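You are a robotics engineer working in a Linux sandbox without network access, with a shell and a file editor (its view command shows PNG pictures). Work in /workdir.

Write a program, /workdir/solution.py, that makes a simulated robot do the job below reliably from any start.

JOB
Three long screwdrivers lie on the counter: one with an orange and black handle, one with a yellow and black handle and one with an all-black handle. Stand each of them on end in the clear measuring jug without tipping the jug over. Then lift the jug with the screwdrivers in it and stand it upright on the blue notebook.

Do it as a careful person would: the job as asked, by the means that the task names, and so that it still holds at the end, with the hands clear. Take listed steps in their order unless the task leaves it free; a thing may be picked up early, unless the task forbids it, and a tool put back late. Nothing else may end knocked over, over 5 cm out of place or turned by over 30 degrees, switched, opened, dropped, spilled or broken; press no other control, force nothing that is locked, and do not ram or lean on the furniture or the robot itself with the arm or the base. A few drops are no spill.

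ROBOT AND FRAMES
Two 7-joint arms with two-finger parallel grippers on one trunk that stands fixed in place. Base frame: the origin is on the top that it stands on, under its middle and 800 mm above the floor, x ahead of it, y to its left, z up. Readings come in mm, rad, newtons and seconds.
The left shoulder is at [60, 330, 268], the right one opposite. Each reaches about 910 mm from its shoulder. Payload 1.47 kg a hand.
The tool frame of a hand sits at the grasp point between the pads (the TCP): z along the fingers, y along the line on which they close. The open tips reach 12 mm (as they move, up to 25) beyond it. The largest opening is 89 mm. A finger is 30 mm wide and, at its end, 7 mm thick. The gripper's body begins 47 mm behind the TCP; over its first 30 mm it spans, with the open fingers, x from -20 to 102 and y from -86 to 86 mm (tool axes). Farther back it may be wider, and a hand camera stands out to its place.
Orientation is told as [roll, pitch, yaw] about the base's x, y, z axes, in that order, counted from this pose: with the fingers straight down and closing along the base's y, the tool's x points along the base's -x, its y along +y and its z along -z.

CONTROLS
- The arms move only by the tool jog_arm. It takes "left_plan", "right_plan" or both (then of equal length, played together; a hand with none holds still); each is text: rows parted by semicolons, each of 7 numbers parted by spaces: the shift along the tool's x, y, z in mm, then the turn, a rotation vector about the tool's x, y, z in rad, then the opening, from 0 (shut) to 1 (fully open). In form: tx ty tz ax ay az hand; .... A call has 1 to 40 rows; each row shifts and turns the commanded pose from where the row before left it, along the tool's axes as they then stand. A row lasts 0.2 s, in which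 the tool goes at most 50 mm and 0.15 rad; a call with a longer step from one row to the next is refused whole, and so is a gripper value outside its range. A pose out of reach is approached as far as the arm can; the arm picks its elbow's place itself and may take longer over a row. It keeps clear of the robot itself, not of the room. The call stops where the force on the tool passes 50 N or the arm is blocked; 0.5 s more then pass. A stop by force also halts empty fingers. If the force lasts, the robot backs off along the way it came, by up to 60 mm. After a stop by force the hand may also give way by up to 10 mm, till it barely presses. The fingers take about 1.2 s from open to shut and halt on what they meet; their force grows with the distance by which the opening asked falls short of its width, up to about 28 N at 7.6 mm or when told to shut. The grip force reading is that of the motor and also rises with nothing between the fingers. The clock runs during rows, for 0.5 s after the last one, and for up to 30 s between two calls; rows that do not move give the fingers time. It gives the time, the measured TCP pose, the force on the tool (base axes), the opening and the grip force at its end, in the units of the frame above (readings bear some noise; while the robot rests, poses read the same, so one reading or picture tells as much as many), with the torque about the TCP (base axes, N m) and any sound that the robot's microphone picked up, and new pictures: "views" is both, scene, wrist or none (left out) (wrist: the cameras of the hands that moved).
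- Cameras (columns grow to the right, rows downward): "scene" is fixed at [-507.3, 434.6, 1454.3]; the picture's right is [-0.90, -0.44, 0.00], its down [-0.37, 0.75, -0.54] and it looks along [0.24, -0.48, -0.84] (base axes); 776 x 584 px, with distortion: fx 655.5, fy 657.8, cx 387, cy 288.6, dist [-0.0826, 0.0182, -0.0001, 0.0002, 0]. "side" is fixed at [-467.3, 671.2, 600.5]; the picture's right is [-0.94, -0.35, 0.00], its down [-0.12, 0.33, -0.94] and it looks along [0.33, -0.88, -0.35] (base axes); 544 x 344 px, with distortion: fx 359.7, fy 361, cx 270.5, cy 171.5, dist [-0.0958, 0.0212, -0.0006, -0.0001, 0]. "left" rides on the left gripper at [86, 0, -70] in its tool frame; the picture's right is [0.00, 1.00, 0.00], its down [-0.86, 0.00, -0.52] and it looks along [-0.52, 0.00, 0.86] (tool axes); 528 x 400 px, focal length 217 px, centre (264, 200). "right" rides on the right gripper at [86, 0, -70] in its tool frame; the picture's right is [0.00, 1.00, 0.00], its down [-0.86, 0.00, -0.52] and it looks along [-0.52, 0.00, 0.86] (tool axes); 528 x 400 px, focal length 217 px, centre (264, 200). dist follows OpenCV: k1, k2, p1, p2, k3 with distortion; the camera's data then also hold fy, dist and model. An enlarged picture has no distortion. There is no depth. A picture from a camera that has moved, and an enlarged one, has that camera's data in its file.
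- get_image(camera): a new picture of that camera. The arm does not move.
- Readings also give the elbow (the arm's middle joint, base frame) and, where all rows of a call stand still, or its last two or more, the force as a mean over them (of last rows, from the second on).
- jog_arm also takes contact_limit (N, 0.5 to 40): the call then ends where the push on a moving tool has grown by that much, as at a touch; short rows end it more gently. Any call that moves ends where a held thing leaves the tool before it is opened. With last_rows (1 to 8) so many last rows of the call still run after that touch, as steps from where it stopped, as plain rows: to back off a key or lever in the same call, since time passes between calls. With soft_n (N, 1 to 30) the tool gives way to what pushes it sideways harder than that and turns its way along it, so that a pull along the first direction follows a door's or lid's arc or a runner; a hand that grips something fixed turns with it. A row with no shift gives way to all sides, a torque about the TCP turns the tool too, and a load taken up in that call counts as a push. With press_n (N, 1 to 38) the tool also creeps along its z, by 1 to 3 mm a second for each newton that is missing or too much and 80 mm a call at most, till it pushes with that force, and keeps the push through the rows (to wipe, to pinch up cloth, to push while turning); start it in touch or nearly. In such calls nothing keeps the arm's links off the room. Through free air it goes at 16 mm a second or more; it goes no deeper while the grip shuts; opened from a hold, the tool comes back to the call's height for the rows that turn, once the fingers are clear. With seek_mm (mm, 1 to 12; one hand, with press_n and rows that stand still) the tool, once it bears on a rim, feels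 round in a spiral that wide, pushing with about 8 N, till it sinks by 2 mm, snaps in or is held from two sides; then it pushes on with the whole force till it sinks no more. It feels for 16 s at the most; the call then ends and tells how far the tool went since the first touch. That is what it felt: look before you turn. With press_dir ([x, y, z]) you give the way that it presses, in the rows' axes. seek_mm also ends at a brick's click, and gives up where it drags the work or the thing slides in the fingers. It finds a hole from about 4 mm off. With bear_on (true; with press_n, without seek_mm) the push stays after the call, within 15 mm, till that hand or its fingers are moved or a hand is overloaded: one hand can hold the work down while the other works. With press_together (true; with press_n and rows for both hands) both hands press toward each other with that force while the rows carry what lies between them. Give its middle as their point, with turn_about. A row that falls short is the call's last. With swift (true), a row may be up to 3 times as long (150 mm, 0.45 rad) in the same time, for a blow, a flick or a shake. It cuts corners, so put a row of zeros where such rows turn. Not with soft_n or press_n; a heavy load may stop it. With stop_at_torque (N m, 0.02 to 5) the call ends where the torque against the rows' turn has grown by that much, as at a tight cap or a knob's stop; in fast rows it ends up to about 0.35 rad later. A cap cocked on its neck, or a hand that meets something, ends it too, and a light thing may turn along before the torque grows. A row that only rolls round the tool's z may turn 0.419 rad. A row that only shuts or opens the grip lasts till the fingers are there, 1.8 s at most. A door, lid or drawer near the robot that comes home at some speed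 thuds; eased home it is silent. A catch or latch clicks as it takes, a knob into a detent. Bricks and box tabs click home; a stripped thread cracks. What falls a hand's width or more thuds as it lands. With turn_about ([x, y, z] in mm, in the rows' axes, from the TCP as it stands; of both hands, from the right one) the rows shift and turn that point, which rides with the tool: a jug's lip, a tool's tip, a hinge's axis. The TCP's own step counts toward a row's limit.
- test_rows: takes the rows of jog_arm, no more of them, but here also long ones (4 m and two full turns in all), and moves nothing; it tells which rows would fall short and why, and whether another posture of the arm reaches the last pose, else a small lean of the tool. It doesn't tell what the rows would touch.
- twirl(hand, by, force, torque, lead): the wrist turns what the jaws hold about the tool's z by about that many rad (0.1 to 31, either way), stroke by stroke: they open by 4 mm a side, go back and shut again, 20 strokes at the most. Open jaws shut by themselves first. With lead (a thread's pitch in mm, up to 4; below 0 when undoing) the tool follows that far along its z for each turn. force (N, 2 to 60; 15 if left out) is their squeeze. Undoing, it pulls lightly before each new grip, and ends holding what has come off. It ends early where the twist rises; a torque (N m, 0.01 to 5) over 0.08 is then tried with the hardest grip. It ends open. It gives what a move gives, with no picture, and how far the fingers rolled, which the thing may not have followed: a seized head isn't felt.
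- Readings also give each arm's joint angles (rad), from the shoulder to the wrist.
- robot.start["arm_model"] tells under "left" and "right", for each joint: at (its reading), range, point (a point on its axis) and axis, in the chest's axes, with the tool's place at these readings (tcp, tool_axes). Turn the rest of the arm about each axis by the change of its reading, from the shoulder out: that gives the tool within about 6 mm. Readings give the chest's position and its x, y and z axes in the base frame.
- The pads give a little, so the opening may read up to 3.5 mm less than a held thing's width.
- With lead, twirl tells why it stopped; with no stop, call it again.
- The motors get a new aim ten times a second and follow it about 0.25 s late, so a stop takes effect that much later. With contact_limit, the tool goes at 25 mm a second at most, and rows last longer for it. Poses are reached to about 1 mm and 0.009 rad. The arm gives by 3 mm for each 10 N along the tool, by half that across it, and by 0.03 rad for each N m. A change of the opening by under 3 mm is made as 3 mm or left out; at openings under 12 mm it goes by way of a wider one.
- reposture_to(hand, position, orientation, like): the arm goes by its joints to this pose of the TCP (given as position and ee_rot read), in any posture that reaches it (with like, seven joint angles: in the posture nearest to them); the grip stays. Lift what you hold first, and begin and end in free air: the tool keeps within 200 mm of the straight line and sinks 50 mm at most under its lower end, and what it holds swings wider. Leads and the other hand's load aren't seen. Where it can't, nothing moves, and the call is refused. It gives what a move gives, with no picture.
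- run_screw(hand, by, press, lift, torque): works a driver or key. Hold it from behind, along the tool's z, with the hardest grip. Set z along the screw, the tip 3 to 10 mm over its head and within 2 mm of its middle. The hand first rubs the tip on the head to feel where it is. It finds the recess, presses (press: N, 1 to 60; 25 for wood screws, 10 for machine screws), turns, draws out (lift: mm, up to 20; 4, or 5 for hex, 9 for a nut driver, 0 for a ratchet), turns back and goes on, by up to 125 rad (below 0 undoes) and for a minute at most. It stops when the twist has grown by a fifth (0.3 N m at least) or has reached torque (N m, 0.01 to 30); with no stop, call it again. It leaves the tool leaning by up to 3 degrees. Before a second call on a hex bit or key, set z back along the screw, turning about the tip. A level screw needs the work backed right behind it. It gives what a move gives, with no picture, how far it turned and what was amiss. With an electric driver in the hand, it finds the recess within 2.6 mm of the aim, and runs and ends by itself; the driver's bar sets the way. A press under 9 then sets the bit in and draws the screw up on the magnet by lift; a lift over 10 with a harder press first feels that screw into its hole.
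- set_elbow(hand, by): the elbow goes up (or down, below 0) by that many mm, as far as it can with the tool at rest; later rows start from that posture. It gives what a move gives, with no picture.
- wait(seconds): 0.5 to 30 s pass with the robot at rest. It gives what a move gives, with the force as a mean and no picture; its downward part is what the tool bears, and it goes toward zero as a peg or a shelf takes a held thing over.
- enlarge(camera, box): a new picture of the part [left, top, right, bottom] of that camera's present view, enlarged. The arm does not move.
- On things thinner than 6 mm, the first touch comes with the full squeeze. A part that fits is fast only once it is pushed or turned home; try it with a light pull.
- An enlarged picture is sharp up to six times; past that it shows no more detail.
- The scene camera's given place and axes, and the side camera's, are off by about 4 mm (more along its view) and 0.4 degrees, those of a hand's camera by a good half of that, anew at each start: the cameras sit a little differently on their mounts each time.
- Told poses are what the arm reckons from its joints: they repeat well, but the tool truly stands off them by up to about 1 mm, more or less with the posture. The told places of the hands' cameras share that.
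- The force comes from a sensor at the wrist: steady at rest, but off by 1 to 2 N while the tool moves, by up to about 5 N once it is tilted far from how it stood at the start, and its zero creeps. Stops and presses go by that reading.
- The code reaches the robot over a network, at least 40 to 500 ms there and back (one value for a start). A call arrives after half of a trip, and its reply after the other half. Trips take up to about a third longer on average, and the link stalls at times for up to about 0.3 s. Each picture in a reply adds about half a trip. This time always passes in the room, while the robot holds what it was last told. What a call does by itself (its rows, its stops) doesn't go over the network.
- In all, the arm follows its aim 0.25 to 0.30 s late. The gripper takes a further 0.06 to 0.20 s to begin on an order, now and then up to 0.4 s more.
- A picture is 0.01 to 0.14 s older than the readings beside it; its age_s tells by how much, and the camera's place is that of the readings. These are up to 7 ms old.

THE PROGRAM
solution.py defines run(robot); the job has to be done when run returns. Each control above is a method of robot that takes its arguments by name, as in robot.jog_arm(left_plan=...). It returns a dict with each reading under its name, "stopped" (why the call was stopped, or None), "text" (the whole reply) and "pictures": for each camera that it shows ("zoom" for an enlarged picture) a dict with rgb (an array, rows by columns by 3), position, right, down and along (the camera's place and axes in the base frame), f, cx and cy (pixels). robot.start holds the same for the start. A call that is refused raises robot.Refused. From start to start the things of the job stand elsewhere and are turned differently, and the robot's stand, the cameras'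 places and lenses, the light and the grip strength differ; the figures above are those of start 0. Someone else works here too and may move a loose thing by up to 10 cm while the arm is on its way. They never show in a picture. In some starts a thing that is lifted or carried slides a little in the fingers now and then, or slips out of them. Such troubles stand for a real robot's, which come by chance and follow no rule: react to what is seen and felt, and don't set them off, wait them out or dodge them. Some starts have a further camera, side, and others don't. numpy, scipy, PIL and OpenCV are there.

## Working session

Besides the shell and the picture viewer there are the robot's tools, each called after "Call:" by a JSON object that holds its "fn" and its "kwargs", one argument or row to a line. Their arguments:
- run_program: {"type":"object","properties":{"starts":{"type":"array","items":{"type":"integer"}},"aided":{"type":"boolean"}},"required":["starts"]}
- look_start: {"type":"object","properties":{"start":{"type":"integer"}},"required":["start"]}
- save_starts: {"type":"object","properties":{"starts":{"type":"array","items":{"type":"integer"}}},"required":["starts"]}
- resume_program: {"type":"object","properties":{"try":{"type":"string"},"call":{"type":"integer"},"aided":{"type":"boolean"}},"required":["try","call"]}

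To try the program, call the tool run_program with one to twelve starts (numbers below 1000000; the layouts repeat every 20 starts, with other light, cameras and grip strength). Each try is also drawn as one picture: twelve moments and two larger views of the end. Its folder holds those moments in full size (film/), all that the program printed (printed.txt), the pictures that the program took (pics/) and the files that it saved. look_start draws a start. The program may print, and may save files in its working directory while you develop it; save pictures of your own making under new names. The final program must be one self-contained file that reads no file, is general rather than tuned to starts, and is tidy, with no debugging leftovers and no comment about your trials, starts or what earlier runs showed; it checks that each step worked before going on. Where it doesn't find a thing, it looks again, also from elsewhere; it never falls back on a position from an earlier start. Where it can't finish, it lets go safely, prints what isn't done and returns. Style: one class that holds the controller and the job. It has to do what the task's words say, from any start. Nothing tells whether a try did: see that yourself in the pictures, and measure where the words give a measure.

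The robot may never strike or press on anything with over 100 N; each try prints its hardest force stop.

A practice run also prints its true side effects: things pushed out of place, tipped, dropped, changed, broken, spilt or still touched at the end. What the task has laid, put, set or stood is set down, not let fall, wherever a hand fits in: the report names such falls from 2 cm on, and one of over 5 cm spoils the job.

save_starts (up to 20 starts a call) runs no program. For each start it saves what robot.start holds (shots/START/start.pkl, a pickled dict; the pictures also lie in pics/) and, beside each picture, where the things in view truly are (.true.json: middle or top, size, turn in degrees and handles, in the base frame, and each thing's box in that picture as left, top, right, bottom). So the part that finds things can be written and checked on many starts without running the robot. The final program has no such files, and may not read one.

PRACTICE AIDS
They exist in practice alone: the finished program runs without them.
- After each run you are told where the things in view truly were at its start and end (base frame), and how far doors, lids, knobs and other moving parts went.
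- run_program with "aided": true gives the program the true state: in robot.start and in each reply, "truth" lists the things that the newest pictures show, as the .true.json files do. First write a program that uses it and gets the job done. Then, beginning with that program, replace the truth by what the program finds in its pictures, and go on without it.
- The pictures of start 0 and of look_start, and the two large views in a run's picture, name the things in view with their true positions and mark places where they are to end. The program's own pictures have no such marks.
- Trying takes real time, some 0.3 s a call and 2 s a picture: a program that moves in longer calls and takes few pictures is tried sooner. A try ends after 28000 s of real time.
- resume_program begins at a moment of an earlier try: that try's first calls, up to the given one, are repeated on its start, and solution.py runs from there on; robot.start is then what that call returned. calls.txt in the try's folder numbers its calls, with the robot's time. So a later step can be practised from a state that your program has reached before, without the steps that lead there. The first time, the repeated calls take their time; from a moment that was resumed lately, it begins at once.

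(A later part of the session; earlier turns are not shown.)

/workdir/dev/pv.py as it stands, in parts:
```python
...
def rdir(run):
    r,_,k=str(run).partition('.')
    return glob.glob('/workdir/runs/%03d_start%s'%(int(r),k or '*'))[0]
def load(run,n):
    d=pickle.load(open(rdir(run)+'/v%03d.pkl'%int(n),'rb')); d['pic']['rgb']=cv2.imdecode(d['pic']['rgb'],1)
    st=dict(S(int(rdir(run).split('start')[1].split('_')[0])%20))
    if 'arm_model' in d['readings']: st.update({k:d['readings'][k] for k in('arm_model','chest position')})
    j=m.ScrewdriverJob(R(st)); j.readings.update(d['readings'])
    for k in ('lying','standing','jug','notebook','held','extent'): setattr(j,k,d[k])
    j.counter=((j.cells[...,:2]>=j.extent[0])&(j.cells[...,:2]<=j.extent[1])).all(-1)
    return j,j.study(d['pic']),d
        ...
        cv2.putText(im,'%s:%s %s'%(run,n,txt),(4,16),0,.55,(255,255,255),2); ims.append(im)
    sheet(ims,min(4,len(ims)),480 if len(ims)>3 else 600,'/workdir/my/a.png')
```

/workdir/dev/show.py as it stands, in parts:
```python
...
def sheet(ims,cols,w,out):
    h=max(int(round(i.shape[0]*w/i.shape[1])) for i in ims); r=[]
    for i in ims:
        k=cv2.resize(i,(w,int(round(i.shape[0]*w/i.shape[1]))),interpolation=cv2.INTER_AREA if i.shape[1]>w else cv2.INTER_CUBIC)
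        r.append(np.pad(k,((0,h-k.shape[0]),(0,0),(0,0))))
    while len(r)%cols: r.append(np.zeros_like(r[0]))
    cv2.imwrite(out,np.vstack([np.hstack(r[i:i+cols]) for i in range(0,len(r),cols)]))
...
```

```bash
cd /workdir; awk '/TASK handle_driver orange/{c++} c>=1' runs/024_start72/log.txt | sed 's/T \[[^]]*\]//; s/the commanded pose is now.*//' | grep -v "plan look_at\|survey\|look_at\|   jug\|wait" | head -90 | cut -c1-150
```

```text
TASK handle_driver orange 63
   plan park 113 [1.7, 1.8, 1.8]
64 rep r take_hand/park [ 391. -329.  398.] gap 88.8 F [0.3, -0.2, 0.2]   dq 0.01 
65 jog l take_hand/set_opening [414. 422. 311.] gap 88.8 F [0.1, 0.3, -0.5]   rows 1 lim None 
   plan pick_up 39 [2.5, 2.6, 2.8]
69 rep l handle_driver/pick_up [430.  16. 157.] gap 88.8 F [0.3, 0.1, -0.7]   dq 0.12 
70 rep l handle_driver/pick_up [303. -31. 101.] gap 88.8 F [0.2, -0.2, -0.6]   dq 0.04 
71 rep l handle_driver/pick_up [297. 119.  76.] gap 88.8 F [0.1, 0.0, -0.6]   dq 0.02 
72 rep l handle_driver/pick_up [232. 162. 122.] gap 88.8 F [0.1, -0.2, -1.0]   dq 0.03 
73 jog l pick_up/set_opening [232. 163. 122.] gap 61.6 F [0.1, -0.1, -0.5]   rows 1 lim None 
   lying 74 fine_aim 0.75  change [-24.  60.   0.]
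SETBACK RuntimeError('the orange screwdriver has moved')
TASK handle_driver orange 74
75 jog l take_hand/set_opening [232. 163. 122.] gap 88.8 F [0.1, -0.1, -0.4]   rows 1 lim None 
   plan pick_up 26 [2.2, 3.5, 3.6]
79 rep l handle_driver/pick_up [220. 174. 206.] gap 88.8 F [0.0, -0.1, -0.4]   dq 0.01 
80 rep l handle_driver/pick_up [223. 189. 160.] gap 88.8 F [0.1, -0.2, -0.6]   dq 0.02 
81 rep l handle_driver/pick_up [220. 208. 118.] gap 88.8 F [0.2, -0.1, -0.3]   dq 0.07 
82 jog l pick_up/set_opening [220. 208. 118.] gap 61.6 F [0.2, -0.1, -0.3]   rows 1 lim None 
   lying 83 fine_aim 0.65  change [-1.  1.  0.]
84 jog l pick_up/glide [220. 210.  84.] gap 61.6 F [0.1, 0.0, -0.1]   rows 3 lim None 
85 jog l pick_up/glide [221. 210.  33.] gap 62.1 F [0.6, 0.0, 0.5]   rows 13 lim 5 
86 jog l pick_up/set_opening [221. 210.  34.] gap 35.2 F [0.1, -0.1, 0.5]   rows 1 lim None 
87 jog l pick_up/glide [220. 209. 100.] gap 0.0 F [0.0, -0.1, -0.3]   rows 8 lim None STOP stopped in row 7 (left hand): the held thing left the tool;
89 jog l let_go/set_opening [220. 210. 100.] gap 59.6 F [0.0, -0.1, -0.7]   rows 1 lim None 
SETBACK RuntimeError('the orange screwdriver has slipped out')
TASK handle_driver orange 89
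90 jog l take_hand/set_opening [220. 210. 100.] gap 88.3 F [0.0, -0.1, -0.6]   rows 1 lim None 
   standing 96 0.21  side -14 lean 0 tip [28. -7.]
   standing 96 0.54  side -13 lean 8 tip [24. -6.]
   standing 96 0.64  side 106 lean 19 tip [10. -0.]
   in jug ['yellow', 'black']
   plan pick_up 24 [3.9, 3.9, 4.1]
106 rep l handle_driver/pick_up [285. 169. 183.] gap 88.3 F [0.3, 0.0, -0.1]   dq 0.05 
107 rep l handle_driver/pick_up [224. 168. 121.] gap 88.3 F [0.5, 0.3, -0.5]   dq 0.06 
108 jog l pick_up/set_opening [224. 169. 120.] gap 61.6 F [0.1, 0.0, -0.4]   rows 1 lim None 
   lying 109 fine_aim 0.56  change [-7.  0.  0.]
110 jog l pick_up/glide [224. 170.  88.] gap 61.6 F [0.1, 0.1, -0.1]   rows 3 lim None 
111 jog l pick_up/glide [224. 170.  37.] gap 61.6 F [0.1, 0.1, -0.1]   rows 13 lim 5 
112 jog l pick_up/set_opening [224. 170.  37.] gap 34.0 F [0.1, 0.6, 0.4]   rows 1 lim None 
113 jog l pick_up/glide [224. 170. 122.] gap 0.0 F [0.1, -0.2, -0.3]   rows 8 lim None STOP stopped in row 8 (left hand): the held thing left the tool
115 jog l let_go/set_opening [224. 170. 122.] gap 59.6 F [0.3, -0.3, -0.5]   rows 1 lim None 
SETBACK RuntimeError('the orange screwdriver has slipped out')
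TASK handle_driver orange 115
116 jog l take_hand/set_opening [224. 170. 122.] gap 88.3 F [0.2, -0.3, -0.5]   rows 1 lim None 
   standing 120 0.23  side 9 lean 3 tip [46.  1.]
   standing 120 0.48  side -11 lean 8 tip [ 26. -25.]
   standing 120 0.60  side 107 lean 19 tip [ 8. -1.]
   in jug ['yellow', 'black']
   plan pick_up 21 [4.0, 3.6, 4.2]
129 rep l handle_driver/pick_up [277. 188. 184.] gap 88.3 F [0.2, 0.0, -0.3]   dq 0.05 
130 rep l handle_driver/pick_up [228. 170. 121.] gap 88.3 F [0.1, 0.0, -0.2]   dq 0.07 
131 jog l pick_up/set_opening [229. 170. 121.] gap 61.6 F [0.2, 0.1, -0.1]   rows 1 lim None 
   lying 132 fine_aim 0.53  change [-8. -2.  0.]
133 jog l pick_up/glide [229. 168.  87.] gap 61.6 F [-0.1, 0.2, -0.2]   rows 3 lim None 
134 jog l pick_up/glide [229. 169.  36.] gap 61.6 F [0.3, 0.0, -0.1]   rows 13 lim 5 
135 jog l pick_up/set_opening [229. 169.  36.] gap 33.1 F [0.1, 0.2, 0.2]   rows 1 lim None 
136 jog l pick_up/glide [230. 168. 121.] gap 33.1 F [-0.1, 0.0, -1.5]   rows 8 lim None 
   held 137 0.56 flip +1 slant 105 tip change 6 along -6
   held 138 0.57 flip +1 slant 105 tip change 1 along -1
   plan lay_down 40 [1.1, 1.2, 1.2]
139 rep l bring_over_jug/lay_down [213. 336. 124.] gap 33.1 F [0.2, -0.6, -2.0]   dq 0.09 
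140 rep l bring_over_jug/lay_down [267. 520. 122.] gap 33.1 F [0.1, -0.4, -1.8]   dq 0.05 
141 jog l lay_down/glide [268. 519.  83.] gap 33.1 F [0.1, -0.1, -1.3]   rows 5 lim 4 STOP stopped in row 5 (left hand): TOUCH now li
143 jog l lower/glide [268. 519.  73.] gap 33.1 F [0.2, -0.1, 0.1]   rows 29 lim 2 STOP stopped in row 8 (left hand): TOUCH now li
145 jog l let_go/set_opening [268. 519.  73.] gap 61.6 F [0.1, -0.1, -0.5]   rows 1 lim None 
146 jog l lay_down/glide [266. 521. 122.] gap 61.6 F [0.2, 0.0, -0.6]   rows 2 lim None 
SETBACK RuntimeError('the orange screwdriver has to be taken anew')
TASK handle_driver orange 146
147 jog l take_hand/set_opening [266. 521. 122.] gap 88.3 F [0.3, 0.0, -0.6]   rows 1 lim None 
   plan pick_up 40 [3.7, 3.6, 3.7]
151 rep l handle_driver/pick_up [270. 440. 120.] gap 88.3 F [0.2, 0.0, -0.3]   dq 0.06 
152 jog l pick_up/set_opening [269. 440. 120.] gap 61.6 F [0.1, 0.0, -0.3]   rows 1 lim None 
   lying 153 fine_aim 0.56  change [ 5. -4.  0.]
154 jog l pick_up/glide [261. 459.  86.] gap 61.6 F [-0.1, -0.3, -0.1]   rows 3 lim None 
155 jog l pick_up/glide [248. 485.  36.] gap 61.6 F [0.2, -0.1, -0.4]   rows 15 lim 5 
156 jog l pick_up/set_opening [248. 485.  36.] gap 33.6 F [-0.1, -0.7, -0.3]   rows 1 lim None 
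157 jog l pick_up/glide [270. 440. 120.] gap 33.6 F [0.1, -0.1, -1.6]   rows 9 lim None 
   held 158 0.59 flip +1 slant 81 tip change 9 along -5
   plan bring_over_jug 28 [4.8, 4.9, 4.9]
159 rep l stand_in_jug/bring_over_jug [329. 508. 244.] gap 33.6 F [-0.2, 0.0, -2.3]   dq 0.01 
160 rep l stand_in_jug/bring_over_jug [398. 476. 395.] gap 33.6 F [0.1, 0.1, -1.4]   dq 0.02 
161 rep l stand_in_jug/bring_over_jug [421. 438. 417.] gap 32.9 F [-0.1, -0.1, -1.5]   dq 0.01  ('heard', 'thud')
   held 162 0.64 flip +1 slant 80 tip change 0 along -0
164 jog l stand_in_jug/glide [422. 439. 206.] gap 32.9 F [-0.1, -0.1, -1.5]   rows 28 lim 4 
166 jog l lower/glide [424. 440. 180.] gap 32.9 F [0.1, 0.0, -0.1]   rows 30 lim 1.5 STOP stopped in row 17 (left hand): TOUCH now l
169 jog l let_go/set_opening [424. 440. 180.] gap 59.6 F [0.1, 0.0, -0.6]   rows 1 lim None 
170 jog l stand_in_jug/glide [405. 372. 250.] gap 59.6 F [0.2, 0.3, -0.6]   rows 12 lim None 
   standing 175 0.49  side -152 lean 11 tip [-14.  -3.]
   standing 175 0.47  side -33 lean 9 tip [22. -5.]
```

View /workdir/runs/024_start72/film.png

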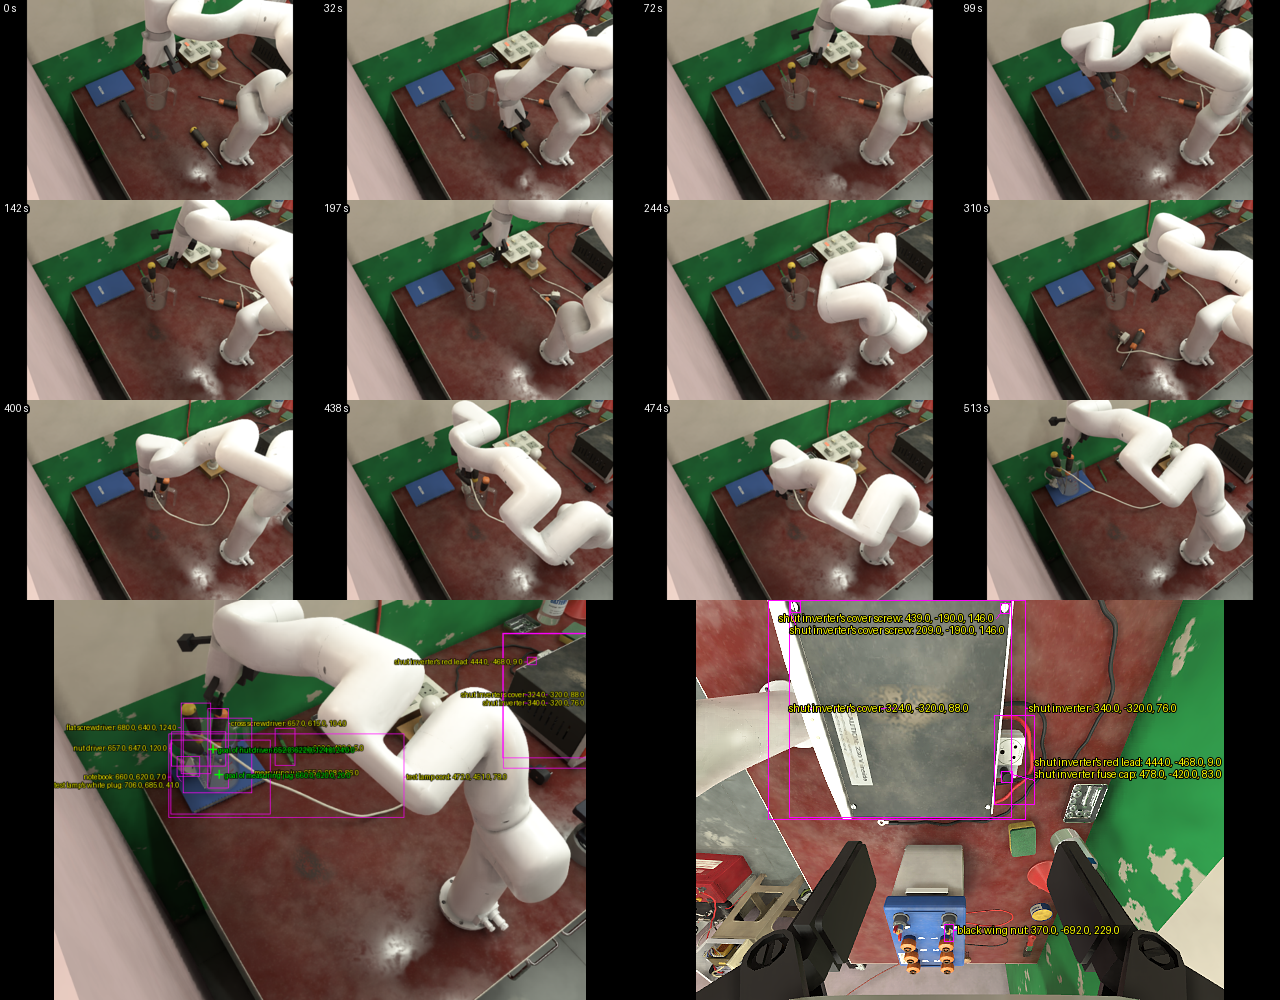

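```bash
cd /workdir && ls runs/024_start72/v1[0-6]*.pkl | sed 's/.*v//; s/.pkl//' | tr '\n' ' '; cat > dev/raw.py <<'E'
from pv import *
ims=[]; cols,w=int(sys.argv[1]),int(sys.argv[2])
for a in sys.argv[3:]:
    if ':' in a: run,a=a.split(':')
    d=pickle.load(open(rdir(run)+'/v%03d.pkl'%int(a),'rb')); im=np.ascontiguousarray(cv2.imdecode(d['pic']['rgb'],1)[...,::-1])
    cv2.putText(im,'%s:%s'%(run,a),(4,16),0,.55,(255,255,255),2); ims.append(im)
sheet(ims,cols,w,'/workdir/my/a.png')
E
python dev/raw.py 3 528 24.72:77 104 127 132 137 149 153 158 162
```

```text
100 104 105 109 114 118 119 120 121 123 124 127 128 132 137 138 149 150 153 158 162 163 168 
```

View /workdir/my/a.png

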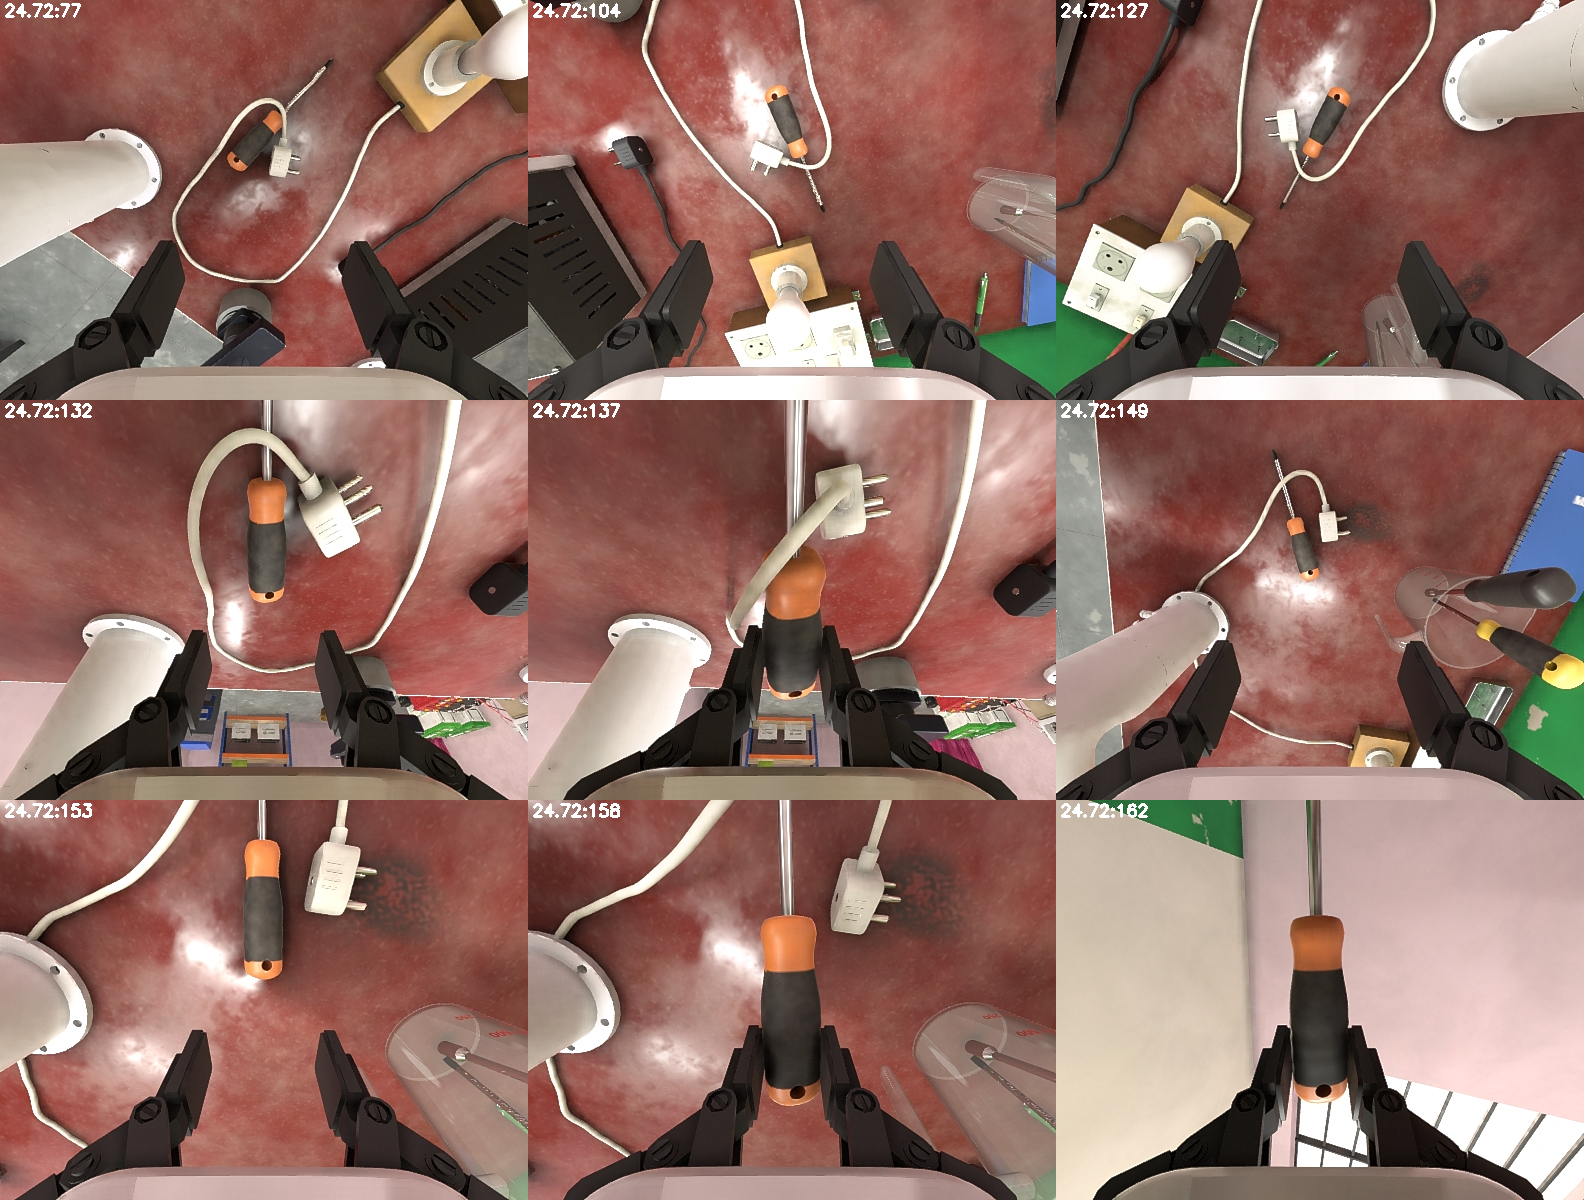

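```bash
cd /workdir && python dev/raw.py 2 640 24.72:67 74 68 78
```

```text
(no output)
```

View /workdir/my/a.png

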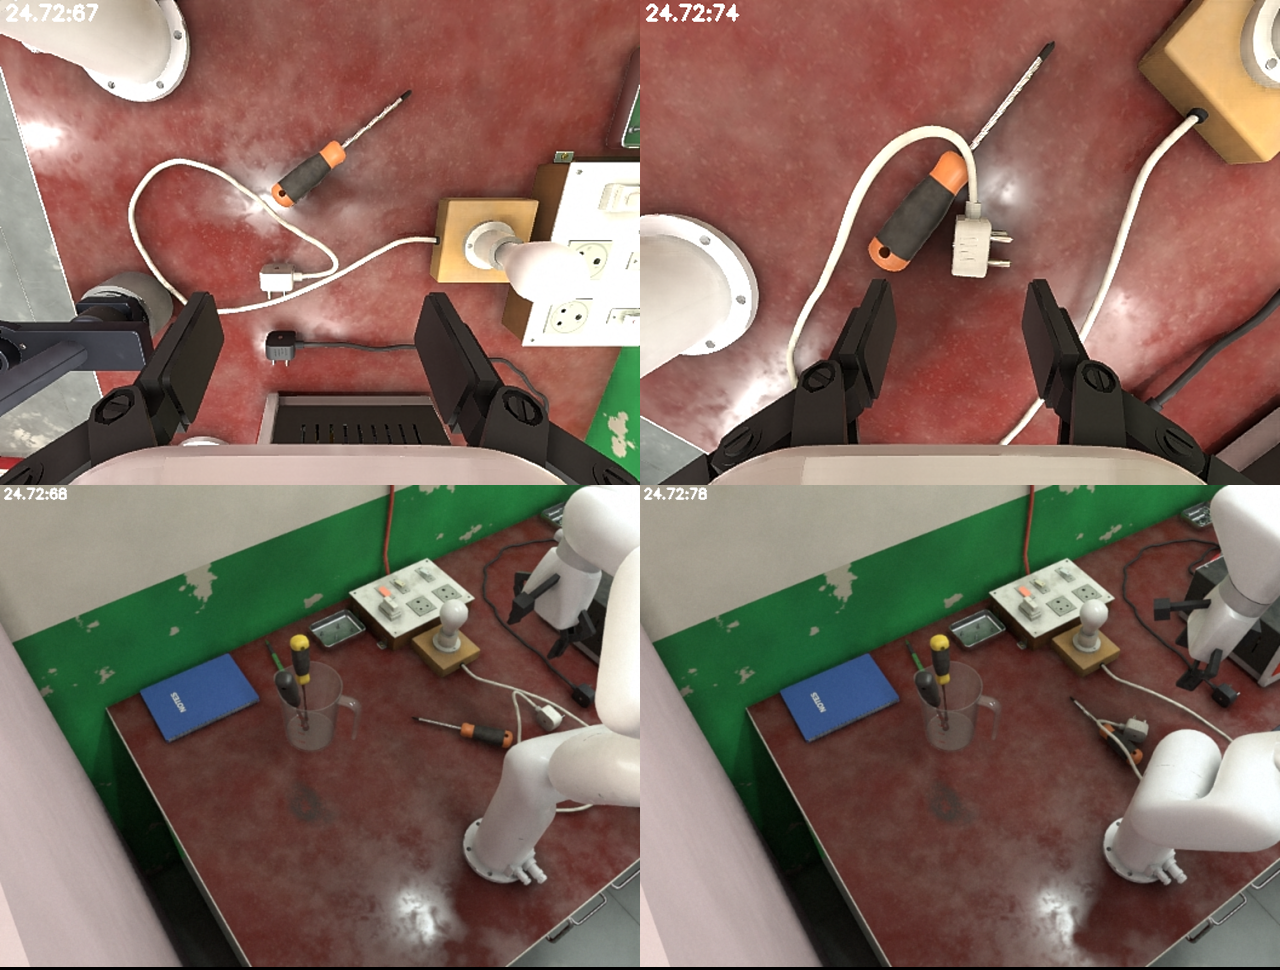

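```bash
cd /workdir; f(){ sed 's/T \[[^]]*\]//; s/the commanded pose is now.*//; s/stopped in row/row/; s/(left hand)://; s/(right hand)://; s/ gap [0-9.]* F/ F/' | grep -v " wait " | cut -c1-135; }; for s in 64 68 71 75; do echo "== $s"; grep -B8 "SETBACK.*\(jug\)" runs/024_start$s/log.txt | f; done
```

```text
== 64
   held 94 0.59 flip +1 slant 89 tip change 4 along 0
   jug 95 jug_in_scene 0.17 [-10.  -0.] 
96 jog l stand_in_jug/glide [475. 462. 201.] F [0.6, -0.2, -0.5]   rows 26 lim 4 
98 jog l lower/glide [475. 461. 176.] F [0.8, -0.1, 1.0]   rows 30 lim 1.5 STOP row 16  TOUCH now l
   jug 100 jug_in_scene 0.31 [ 80. -83.] 
101 jog l stand_in_jug/glide [476. 462. 402.] F [0.8, -0.1, -0.6]   rows 23 lim None 
SETBACK RuntimeError('the jug has moved')
--
110 rep l stand_in_jug/bring_over_jug [526. 463. 402.] F [0.5, -0.5, -0.7]   dq 0.01 
   held 111 0.58 flip +1 slant 91 tip change 16 along -1
   plan bring_over_jug 35 [5.3, 5.4, 5.6]
112 rep l stand_in_jug/bring_over_jug [526. 463. 404.] F [0.7, -0.2, -0.6]   dq 0.01 
   held 113 0.64 flip +1 slant 85 tip change 1 along -0
   jug 114 jug_in_scene 0.55 [-14.   1.] 
115 jog l stand_in_jug/glide [526. 462. 222.] F [0.2, -0.3, 0.1]   rows 26 lim 4 STOP row 26  TOUCH now l
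116 jog l stand_in_jug/glide [526. 464. 405.] F [0.5, -0.3, -0.6]   rows 19 lim None 
SETBACK RuntimeError("the orange screwdriver does not land on the jug's floor")
== 68
   held 79 0.68 flip +1 slant 105 tip change 5 along 3
   plan bring_over_jug 11 [10.2, 10.3, 10.3]
80 rep l stand_in_jug/bring_over_jug [499. 522. 425.] F [0.1, -2.9, -0.6]   dq 0.88 
   DEVIATES [-2.05, -1.24, 1.55, 1.79, -0.6, 1.38, -1.61] [-2.47, -0.52, 2.43, 1.71, -1.26, 1.97, -1.25]
   held 81 0.65 flip +1 slant 105 tip change 2 along -1
   jug 82 jug_in_scene 0.42 [-2. -5.] 
83 jog l stand_in_jug/glide [500. 521. 280.] F [0.0, -2.8, -0.3]   rows 28 lim 4 STOP row 21  TOUCH now l
84 jog l stand_in_jug/glide [500. 521. 425.] F [0.3, -2.7, -0.6]   rows 15 lim None 
SETBACK RuntimeError("the yellow screwdriver does not land on the jug's floor")
--
   in jug ['black', 'orange']
   held 91 0.68 flip +1 slant 105 tip change 2 along 0
   plan bring_over_jug 30 [6.8, 6.8, 6.9]
92 rep l stand_in_jug/bring_over_jug [412. 522. 422.] F [-1.9, -0.5, -0.3]   dq 0.06 
   held 93 0.66 flip +1 slant 105 tip change 3 along 0
   jug 94 jug_in_scene 0.36 [-2. -4.] 
95 jog l stand_in_jug/glide [414. 523. 274.] F [-1.9, -0.1, -0.3]   rows 28 lim 4 STOP row 21  TOUCH now l
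96 jog l stand_in_jug/glide [413. 523. 423.] F [-2.0, -0.1, -0.5]   rows 15 lim None 
SETBACK RuntimeError("the yellow screwdriver does not land on the jug's floor")
--
   jug 130 jug_in_scene 0.17 [-0. -0.] 
   in jug ['black', 'orange', 'yellow']
131 jog l move_jug/set_opening [426. 595. 311.] F [0.2, 0.8, 0.3]   rows 1 lim None 
   plan move_jug 39 [1.9, 2.0, 2.1]
132 rep l handle_jug/move_jug [425. 596. 265.] F [0.1, 0.5, 0.1]   dq 0.10 
   jug 133 check_jug_in_place 0.34 [-8.  1.] 
134 jog l move_jug/glide [429. 589. 145.] F [0.2, 0.5, 0.5]   rows 28 lim 2.5 STOP row 28  TOUCH now l
135 jog l move_jug/glide [425. 595. 276.] F [0.4, 0.5, 0.1]   rows 14 lim None 
SETBACK RuntimeError("the fingers meet the jug's rim")
== 71
   held 99 0.63 flip +1 slant 90 tip change 5 along -3
   plan bring_over_jug 10 [5.0, 5.7, 6.8]
100 reposture_to REFUSED it found no way there; nothing moved [-0.58, -0.88, -0.92, 2.87, -0.78, 1.05, 1.31] [-0.52, -0.65, 0.57, 2.54,
101 rep l stand_in_jug/bring_over_jug [177. 621. 257.] F [1.2, 0.4, -0.9]   dq 0.01 
102 rep l stand_in_jug/bring_over_jug [328. 502. 355.] F [1.3, 1.1, -1.0]   dq 0.03 
103 rep l stand_in_jug/bring_over_jug [440. 357. 416.] F [0.8, 1.4, -1.4]   dq 0.03 
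   held 104 0.58 flip +1 slant 89 tip change 1 along -1
   jug 105 jug_in_scene 0.53 [-4. -2.] 
SETBACK RuntimeError('the jug has moved')
== 75
77 rep l stand_in_jug/bring_over_jug [484. 384. 428.] F [0.0, 0.3, -1.3]   dq 0.01 
   held 78 0.65 flip +1 slant 73 tip change 3 along 2
   jug 79 jug_in_scene 0.64 [-6.  6.] 
80 jog l stand_in_jug/glide [484. 384. 221.] F [-0.2, 0.3, -1.0]   rows 27 lim 4 
82 jog l lower/glide [484. 384. 216.] F [0.0, 0.6, 0.1]   rows 30 lim 1.5 STOP row 5  TOUCH now li
84 jog l stand_in_jug/glide [482. 383. 428.] F [-0.1, 0.4, -1.6]   rows 22 lim None 
SETBACK RuntimeError("the orange screwdriver does not land on the jug's floor")
```

```bash
cd /workdir && f(){ sed 's/T \[[^]]*\]//; s/the commanded pose is now.*//; s/stopped in row/row/; s/(left hand)://; s/(right hand)://; s/ gap [0-9.]* F/ F/' | grep -v " wait " | cut -c1-135; }; grep "   jug\|standing\|SETBACK\|plan bring\|plan move" runs/024_start68/log.txt | f | tr -s ' ' | tr '\n' '|'; echo; echo; grep "   jug\|SETBACK" runs/024_start71/log.txt | f| tr -s ' ' | tr '\n' '|'; echo; echo; grep "   jug\|SETBACK" runs/024_start64/log.txt | f| tr -s ' ' | tr '\n' '|'; python dev/pv.py 24.68 $(grep "   jug.*inspect_jug" runs/024_start68/log.txt | awk '{print $2}' | sed -n '3,6p' | tr '\n' ' ')
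```

```text
 jug 4 inspect_jug 0.61 [-5. 2.] | jug 5 jug_in_scene 0.65 [ 2. -2.] | plan bring_over_jug 40 [1.0, 1.2, 1.2]| jug 21 jug_in_scene 0.63 [ 2. -0.] | jug 26 jug_in_scene 0.41 [ 2. -0.] | jug 32 inspect_jug 0.63 [2. 2.] | standing 32 0.38 side 47 lean 13 tip [-5. 30.]| jug 33 jug_in_scene 0.60 [ 1. -4.] | plan bring_over_jug 35 [4.0, 4.1, 4.4]| jug 55 jug_in_scene 0.60 [ 1. -4.] | jug 60 jug_in_scene 0.22 [-0. -4.] | jug 66 inspect_jug 0.55 [2. 1.] | standing 66 0.71 side -116 lean 28 tip [-2. 38.]| standing 66 0.50 side 48 lean 16 tip [-12. 21.]| jug 67 jug_in_scene 0.42 [-2. -5.] | plan bring_over_jug 11 [10.2, 10.3, 10.3]| jug 82 jug_in_scene 0.42 [-2. -5.] |SETBACK RuntimeError("the yellow screwdriver does not land on the jug's floor")| jug 89 inspect_jug 0.58 [ 0. -2.] | standing 89 0.70 side -73 lean 30 tip [-5. 40.]| standing 89 0.41 side 44 lean 18 tip [-22. 18.]| jug 90 jug_in_scene 0.42 [-2. -2.] | plan bring_over_jug 30 [6.8, 6.8, 6.9]| jug 94 jug_in_scene 0.36 [-2. -4.] |SETBACK RuntimeError("the yellow screwdriver does not land on the jug's floor")| jug 101 inspect_jug 0.54 [ 0. -1.] | standing 101 0.76 side -72 lean 30 tip [-5. 41.]| standing 101 0.45 side 45 lean 13 tip [-5. 30.]| jug 102 jug_in_scene 0.27 [-0. -2.] | plan bring_over_jug 32 [8.1, 8.4, 8.4]| jug 107 jug_in_scene 0.32 [-2. -2.] | jug 112 jug_in_scene 0.30 [-0. -2.] | jug 119 inspect_jug 0.62 [ 2. -1.] | standing 119 0.66 side -74 lean 29 tip [ 3. 40.]| standing 119 0.75 side 180 lean 21 tip [-1. 9.]| standing 119 0.49 side 46 lean 13 tip [-5. 32.]| jug 120 jug_in_scene 0.31 [-2. -0.] | jug 129 inspect_jug 0.63 [0. 1.] | standing 129 0.65 side -72 lean 30 tip [-3. 42.]| standing 129 0.72 side -180 lean 21 tip [0. 8.]| standing 129 0.50 side 46 lean 13 tip [-4. 31.]| jug 130 jug_in_scene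 0.17 [-0. -0.] | plan move_jug 39 [1.9, 2.0, 2.1]| jug 133 check_jug_in_place 0.34 [-8. 1.] |SETBACK RuntimeError("the fingers meet the jug's rim")| jug 143 inspect_jug 0.63 [-5. -2.] | standing 143 0.68 side -71 lean 30 tip [-9. 39.]| standing 143 0.79 side -179 lean 20 tip [-2. 10.]| standing 143 0.40 side 46 lean 19 tip [-24. 15.]| jug 144 jug_in_scene 0.37 [2. 1.] | plan move_jug 40 [3.7, 3.8, 4.0]| jug 149 check_jug_in_place 0.44 [ 2. -2.] | jug 168 inspect_jug 0.53 [ 2. -2.] | standing 168 0.62 side 45 lean 31 tip [-38. -23.]| standing 168 0.82 side -62 lean 21 tip [-8. -2.]| standing 168 0.36 side 85 lean 19 tip [-25. 5.]| jug 169 jug_in_scene 0.19 [-94. 67.] |

 jug 5 inspect_jug 0.82 [ 1. -2.] | jug 6 jug_in_scene 0.64 [16. 20.] | jug 24 jug_in_scene 0.62 [16. 20.] | jug 29 jug_in_scene 0.17 [19. 19.] | jug 36 inspect_jug 0.79 [-1. -2.] | jug 37 jug_in_scene 0.16 [-76. 28.] | jug 60 jug_in_scene 0.54 [18. 22.] | jug 65 jug_in_scene 0.35 [18. 22.] | jug 72 inspect_jug 0.78 [-1. 0.] | jug 73 jug_in_scene 0.54 [18. 22.] |SETBACK RuntimeError('the black screwdriver is not well between the fingers')| jug 105 jug_in_scene 0.53 [-4. -2.] |SETBACK RuntimeError('the jug has moved')| jug 110 inspect_jug 0.73 [0. 1.] | jug 111 jug_in_scene 0.53 [18. 20.] | jug 117 jug_in_scene 0.52 [18. 20.] | jug 123 jug_in_scene 0.32 [20. 20.] | jug 130 inspect_jug 0.70 [-1. 0.] | jug 131 jug_in_scene 0.33 [20. 20.] | jug 139 inspect_jug 0.72 [ 1. -1.] | jug 140 jug_in_scene 0.35 [19. 20.] | jug 144 check_jug_in_place 0.68 [2. 1.] | jug 162 inspect_jug 0.77 [0. 0.] | jug 163 jug_in_scene 0.32 [20. 20.] |

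 jug 5 inspect_jug 0.38 [ 5. -5.] | jug 6 jug_in_scene 0.66 [-12. 2.] | jug 24 jug_in_scene 0.65 [-12. 2.] | jug 29 jug_in_scene 0.61 [-11. 2.] | jug 35 inspect_jug 0.45 [-4. 1.] | jug 36 jug_in_scene 0.69 [-8. 1.] |SETBACK RuntimeError('stopped the held thing left the tool; | jug 58 inspect_jug 0.44 [-1. 0.] | jug 59 jug_in_scene 0.70 [-6. 1.] |SETBACK RuntimeError('the black screwdriver has slipped out')| jug 95 jug_in_scene 0.17 [-10. -0.] | jug 100 jug_in_scene 0.31 [ 80. -83.] |SETBACK RuntimeError('the jug has moved')| jug 106 inspect_jug 0.43 [ 3. -3.] | jug 107 jug_in_scene 0.58 [-14. 1.] | jug 114 jug_in_scene 0.55 [-14. 1.] |SETBACK RuntimeError("the orange screwdriver does not land on the jug's floor")| jug 121 inspect_jug 0.46 [-5. 1.] | jug 122 jug_in_scene 0.73 [-10. 1.] | jug 127 jug_in_scene 0.71 [-10. 1.] | jug 132 jug_in_scene 0.19 [-12. -0.] | jug 138 inspect_jug 0.52 [0. 0.] | jug 139 jug_in_scene 0.64 [-10. 1.] | jug 158 jug_in_scene 0.62 [-10. 1.] | jug 163 jug_in_scene 0.41 [-10. 1.] | jug 169 inspect_jug 0.44 [-5. -1.] | jug 170 jug_in_scene 0.30 [-6. 1.] | jug 178 inspect_jug 0.51 [3. 0.] | jug 179 jug_in_scene 0.31 [-8. 2.] | jug 182 check_jug_in_place 0.38 [-2. 2.] | jug 202 inspect_jug 0.54 [-3. 0.] | jug 203 jug_in_scene 0.54 [-4. -2.] |
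```

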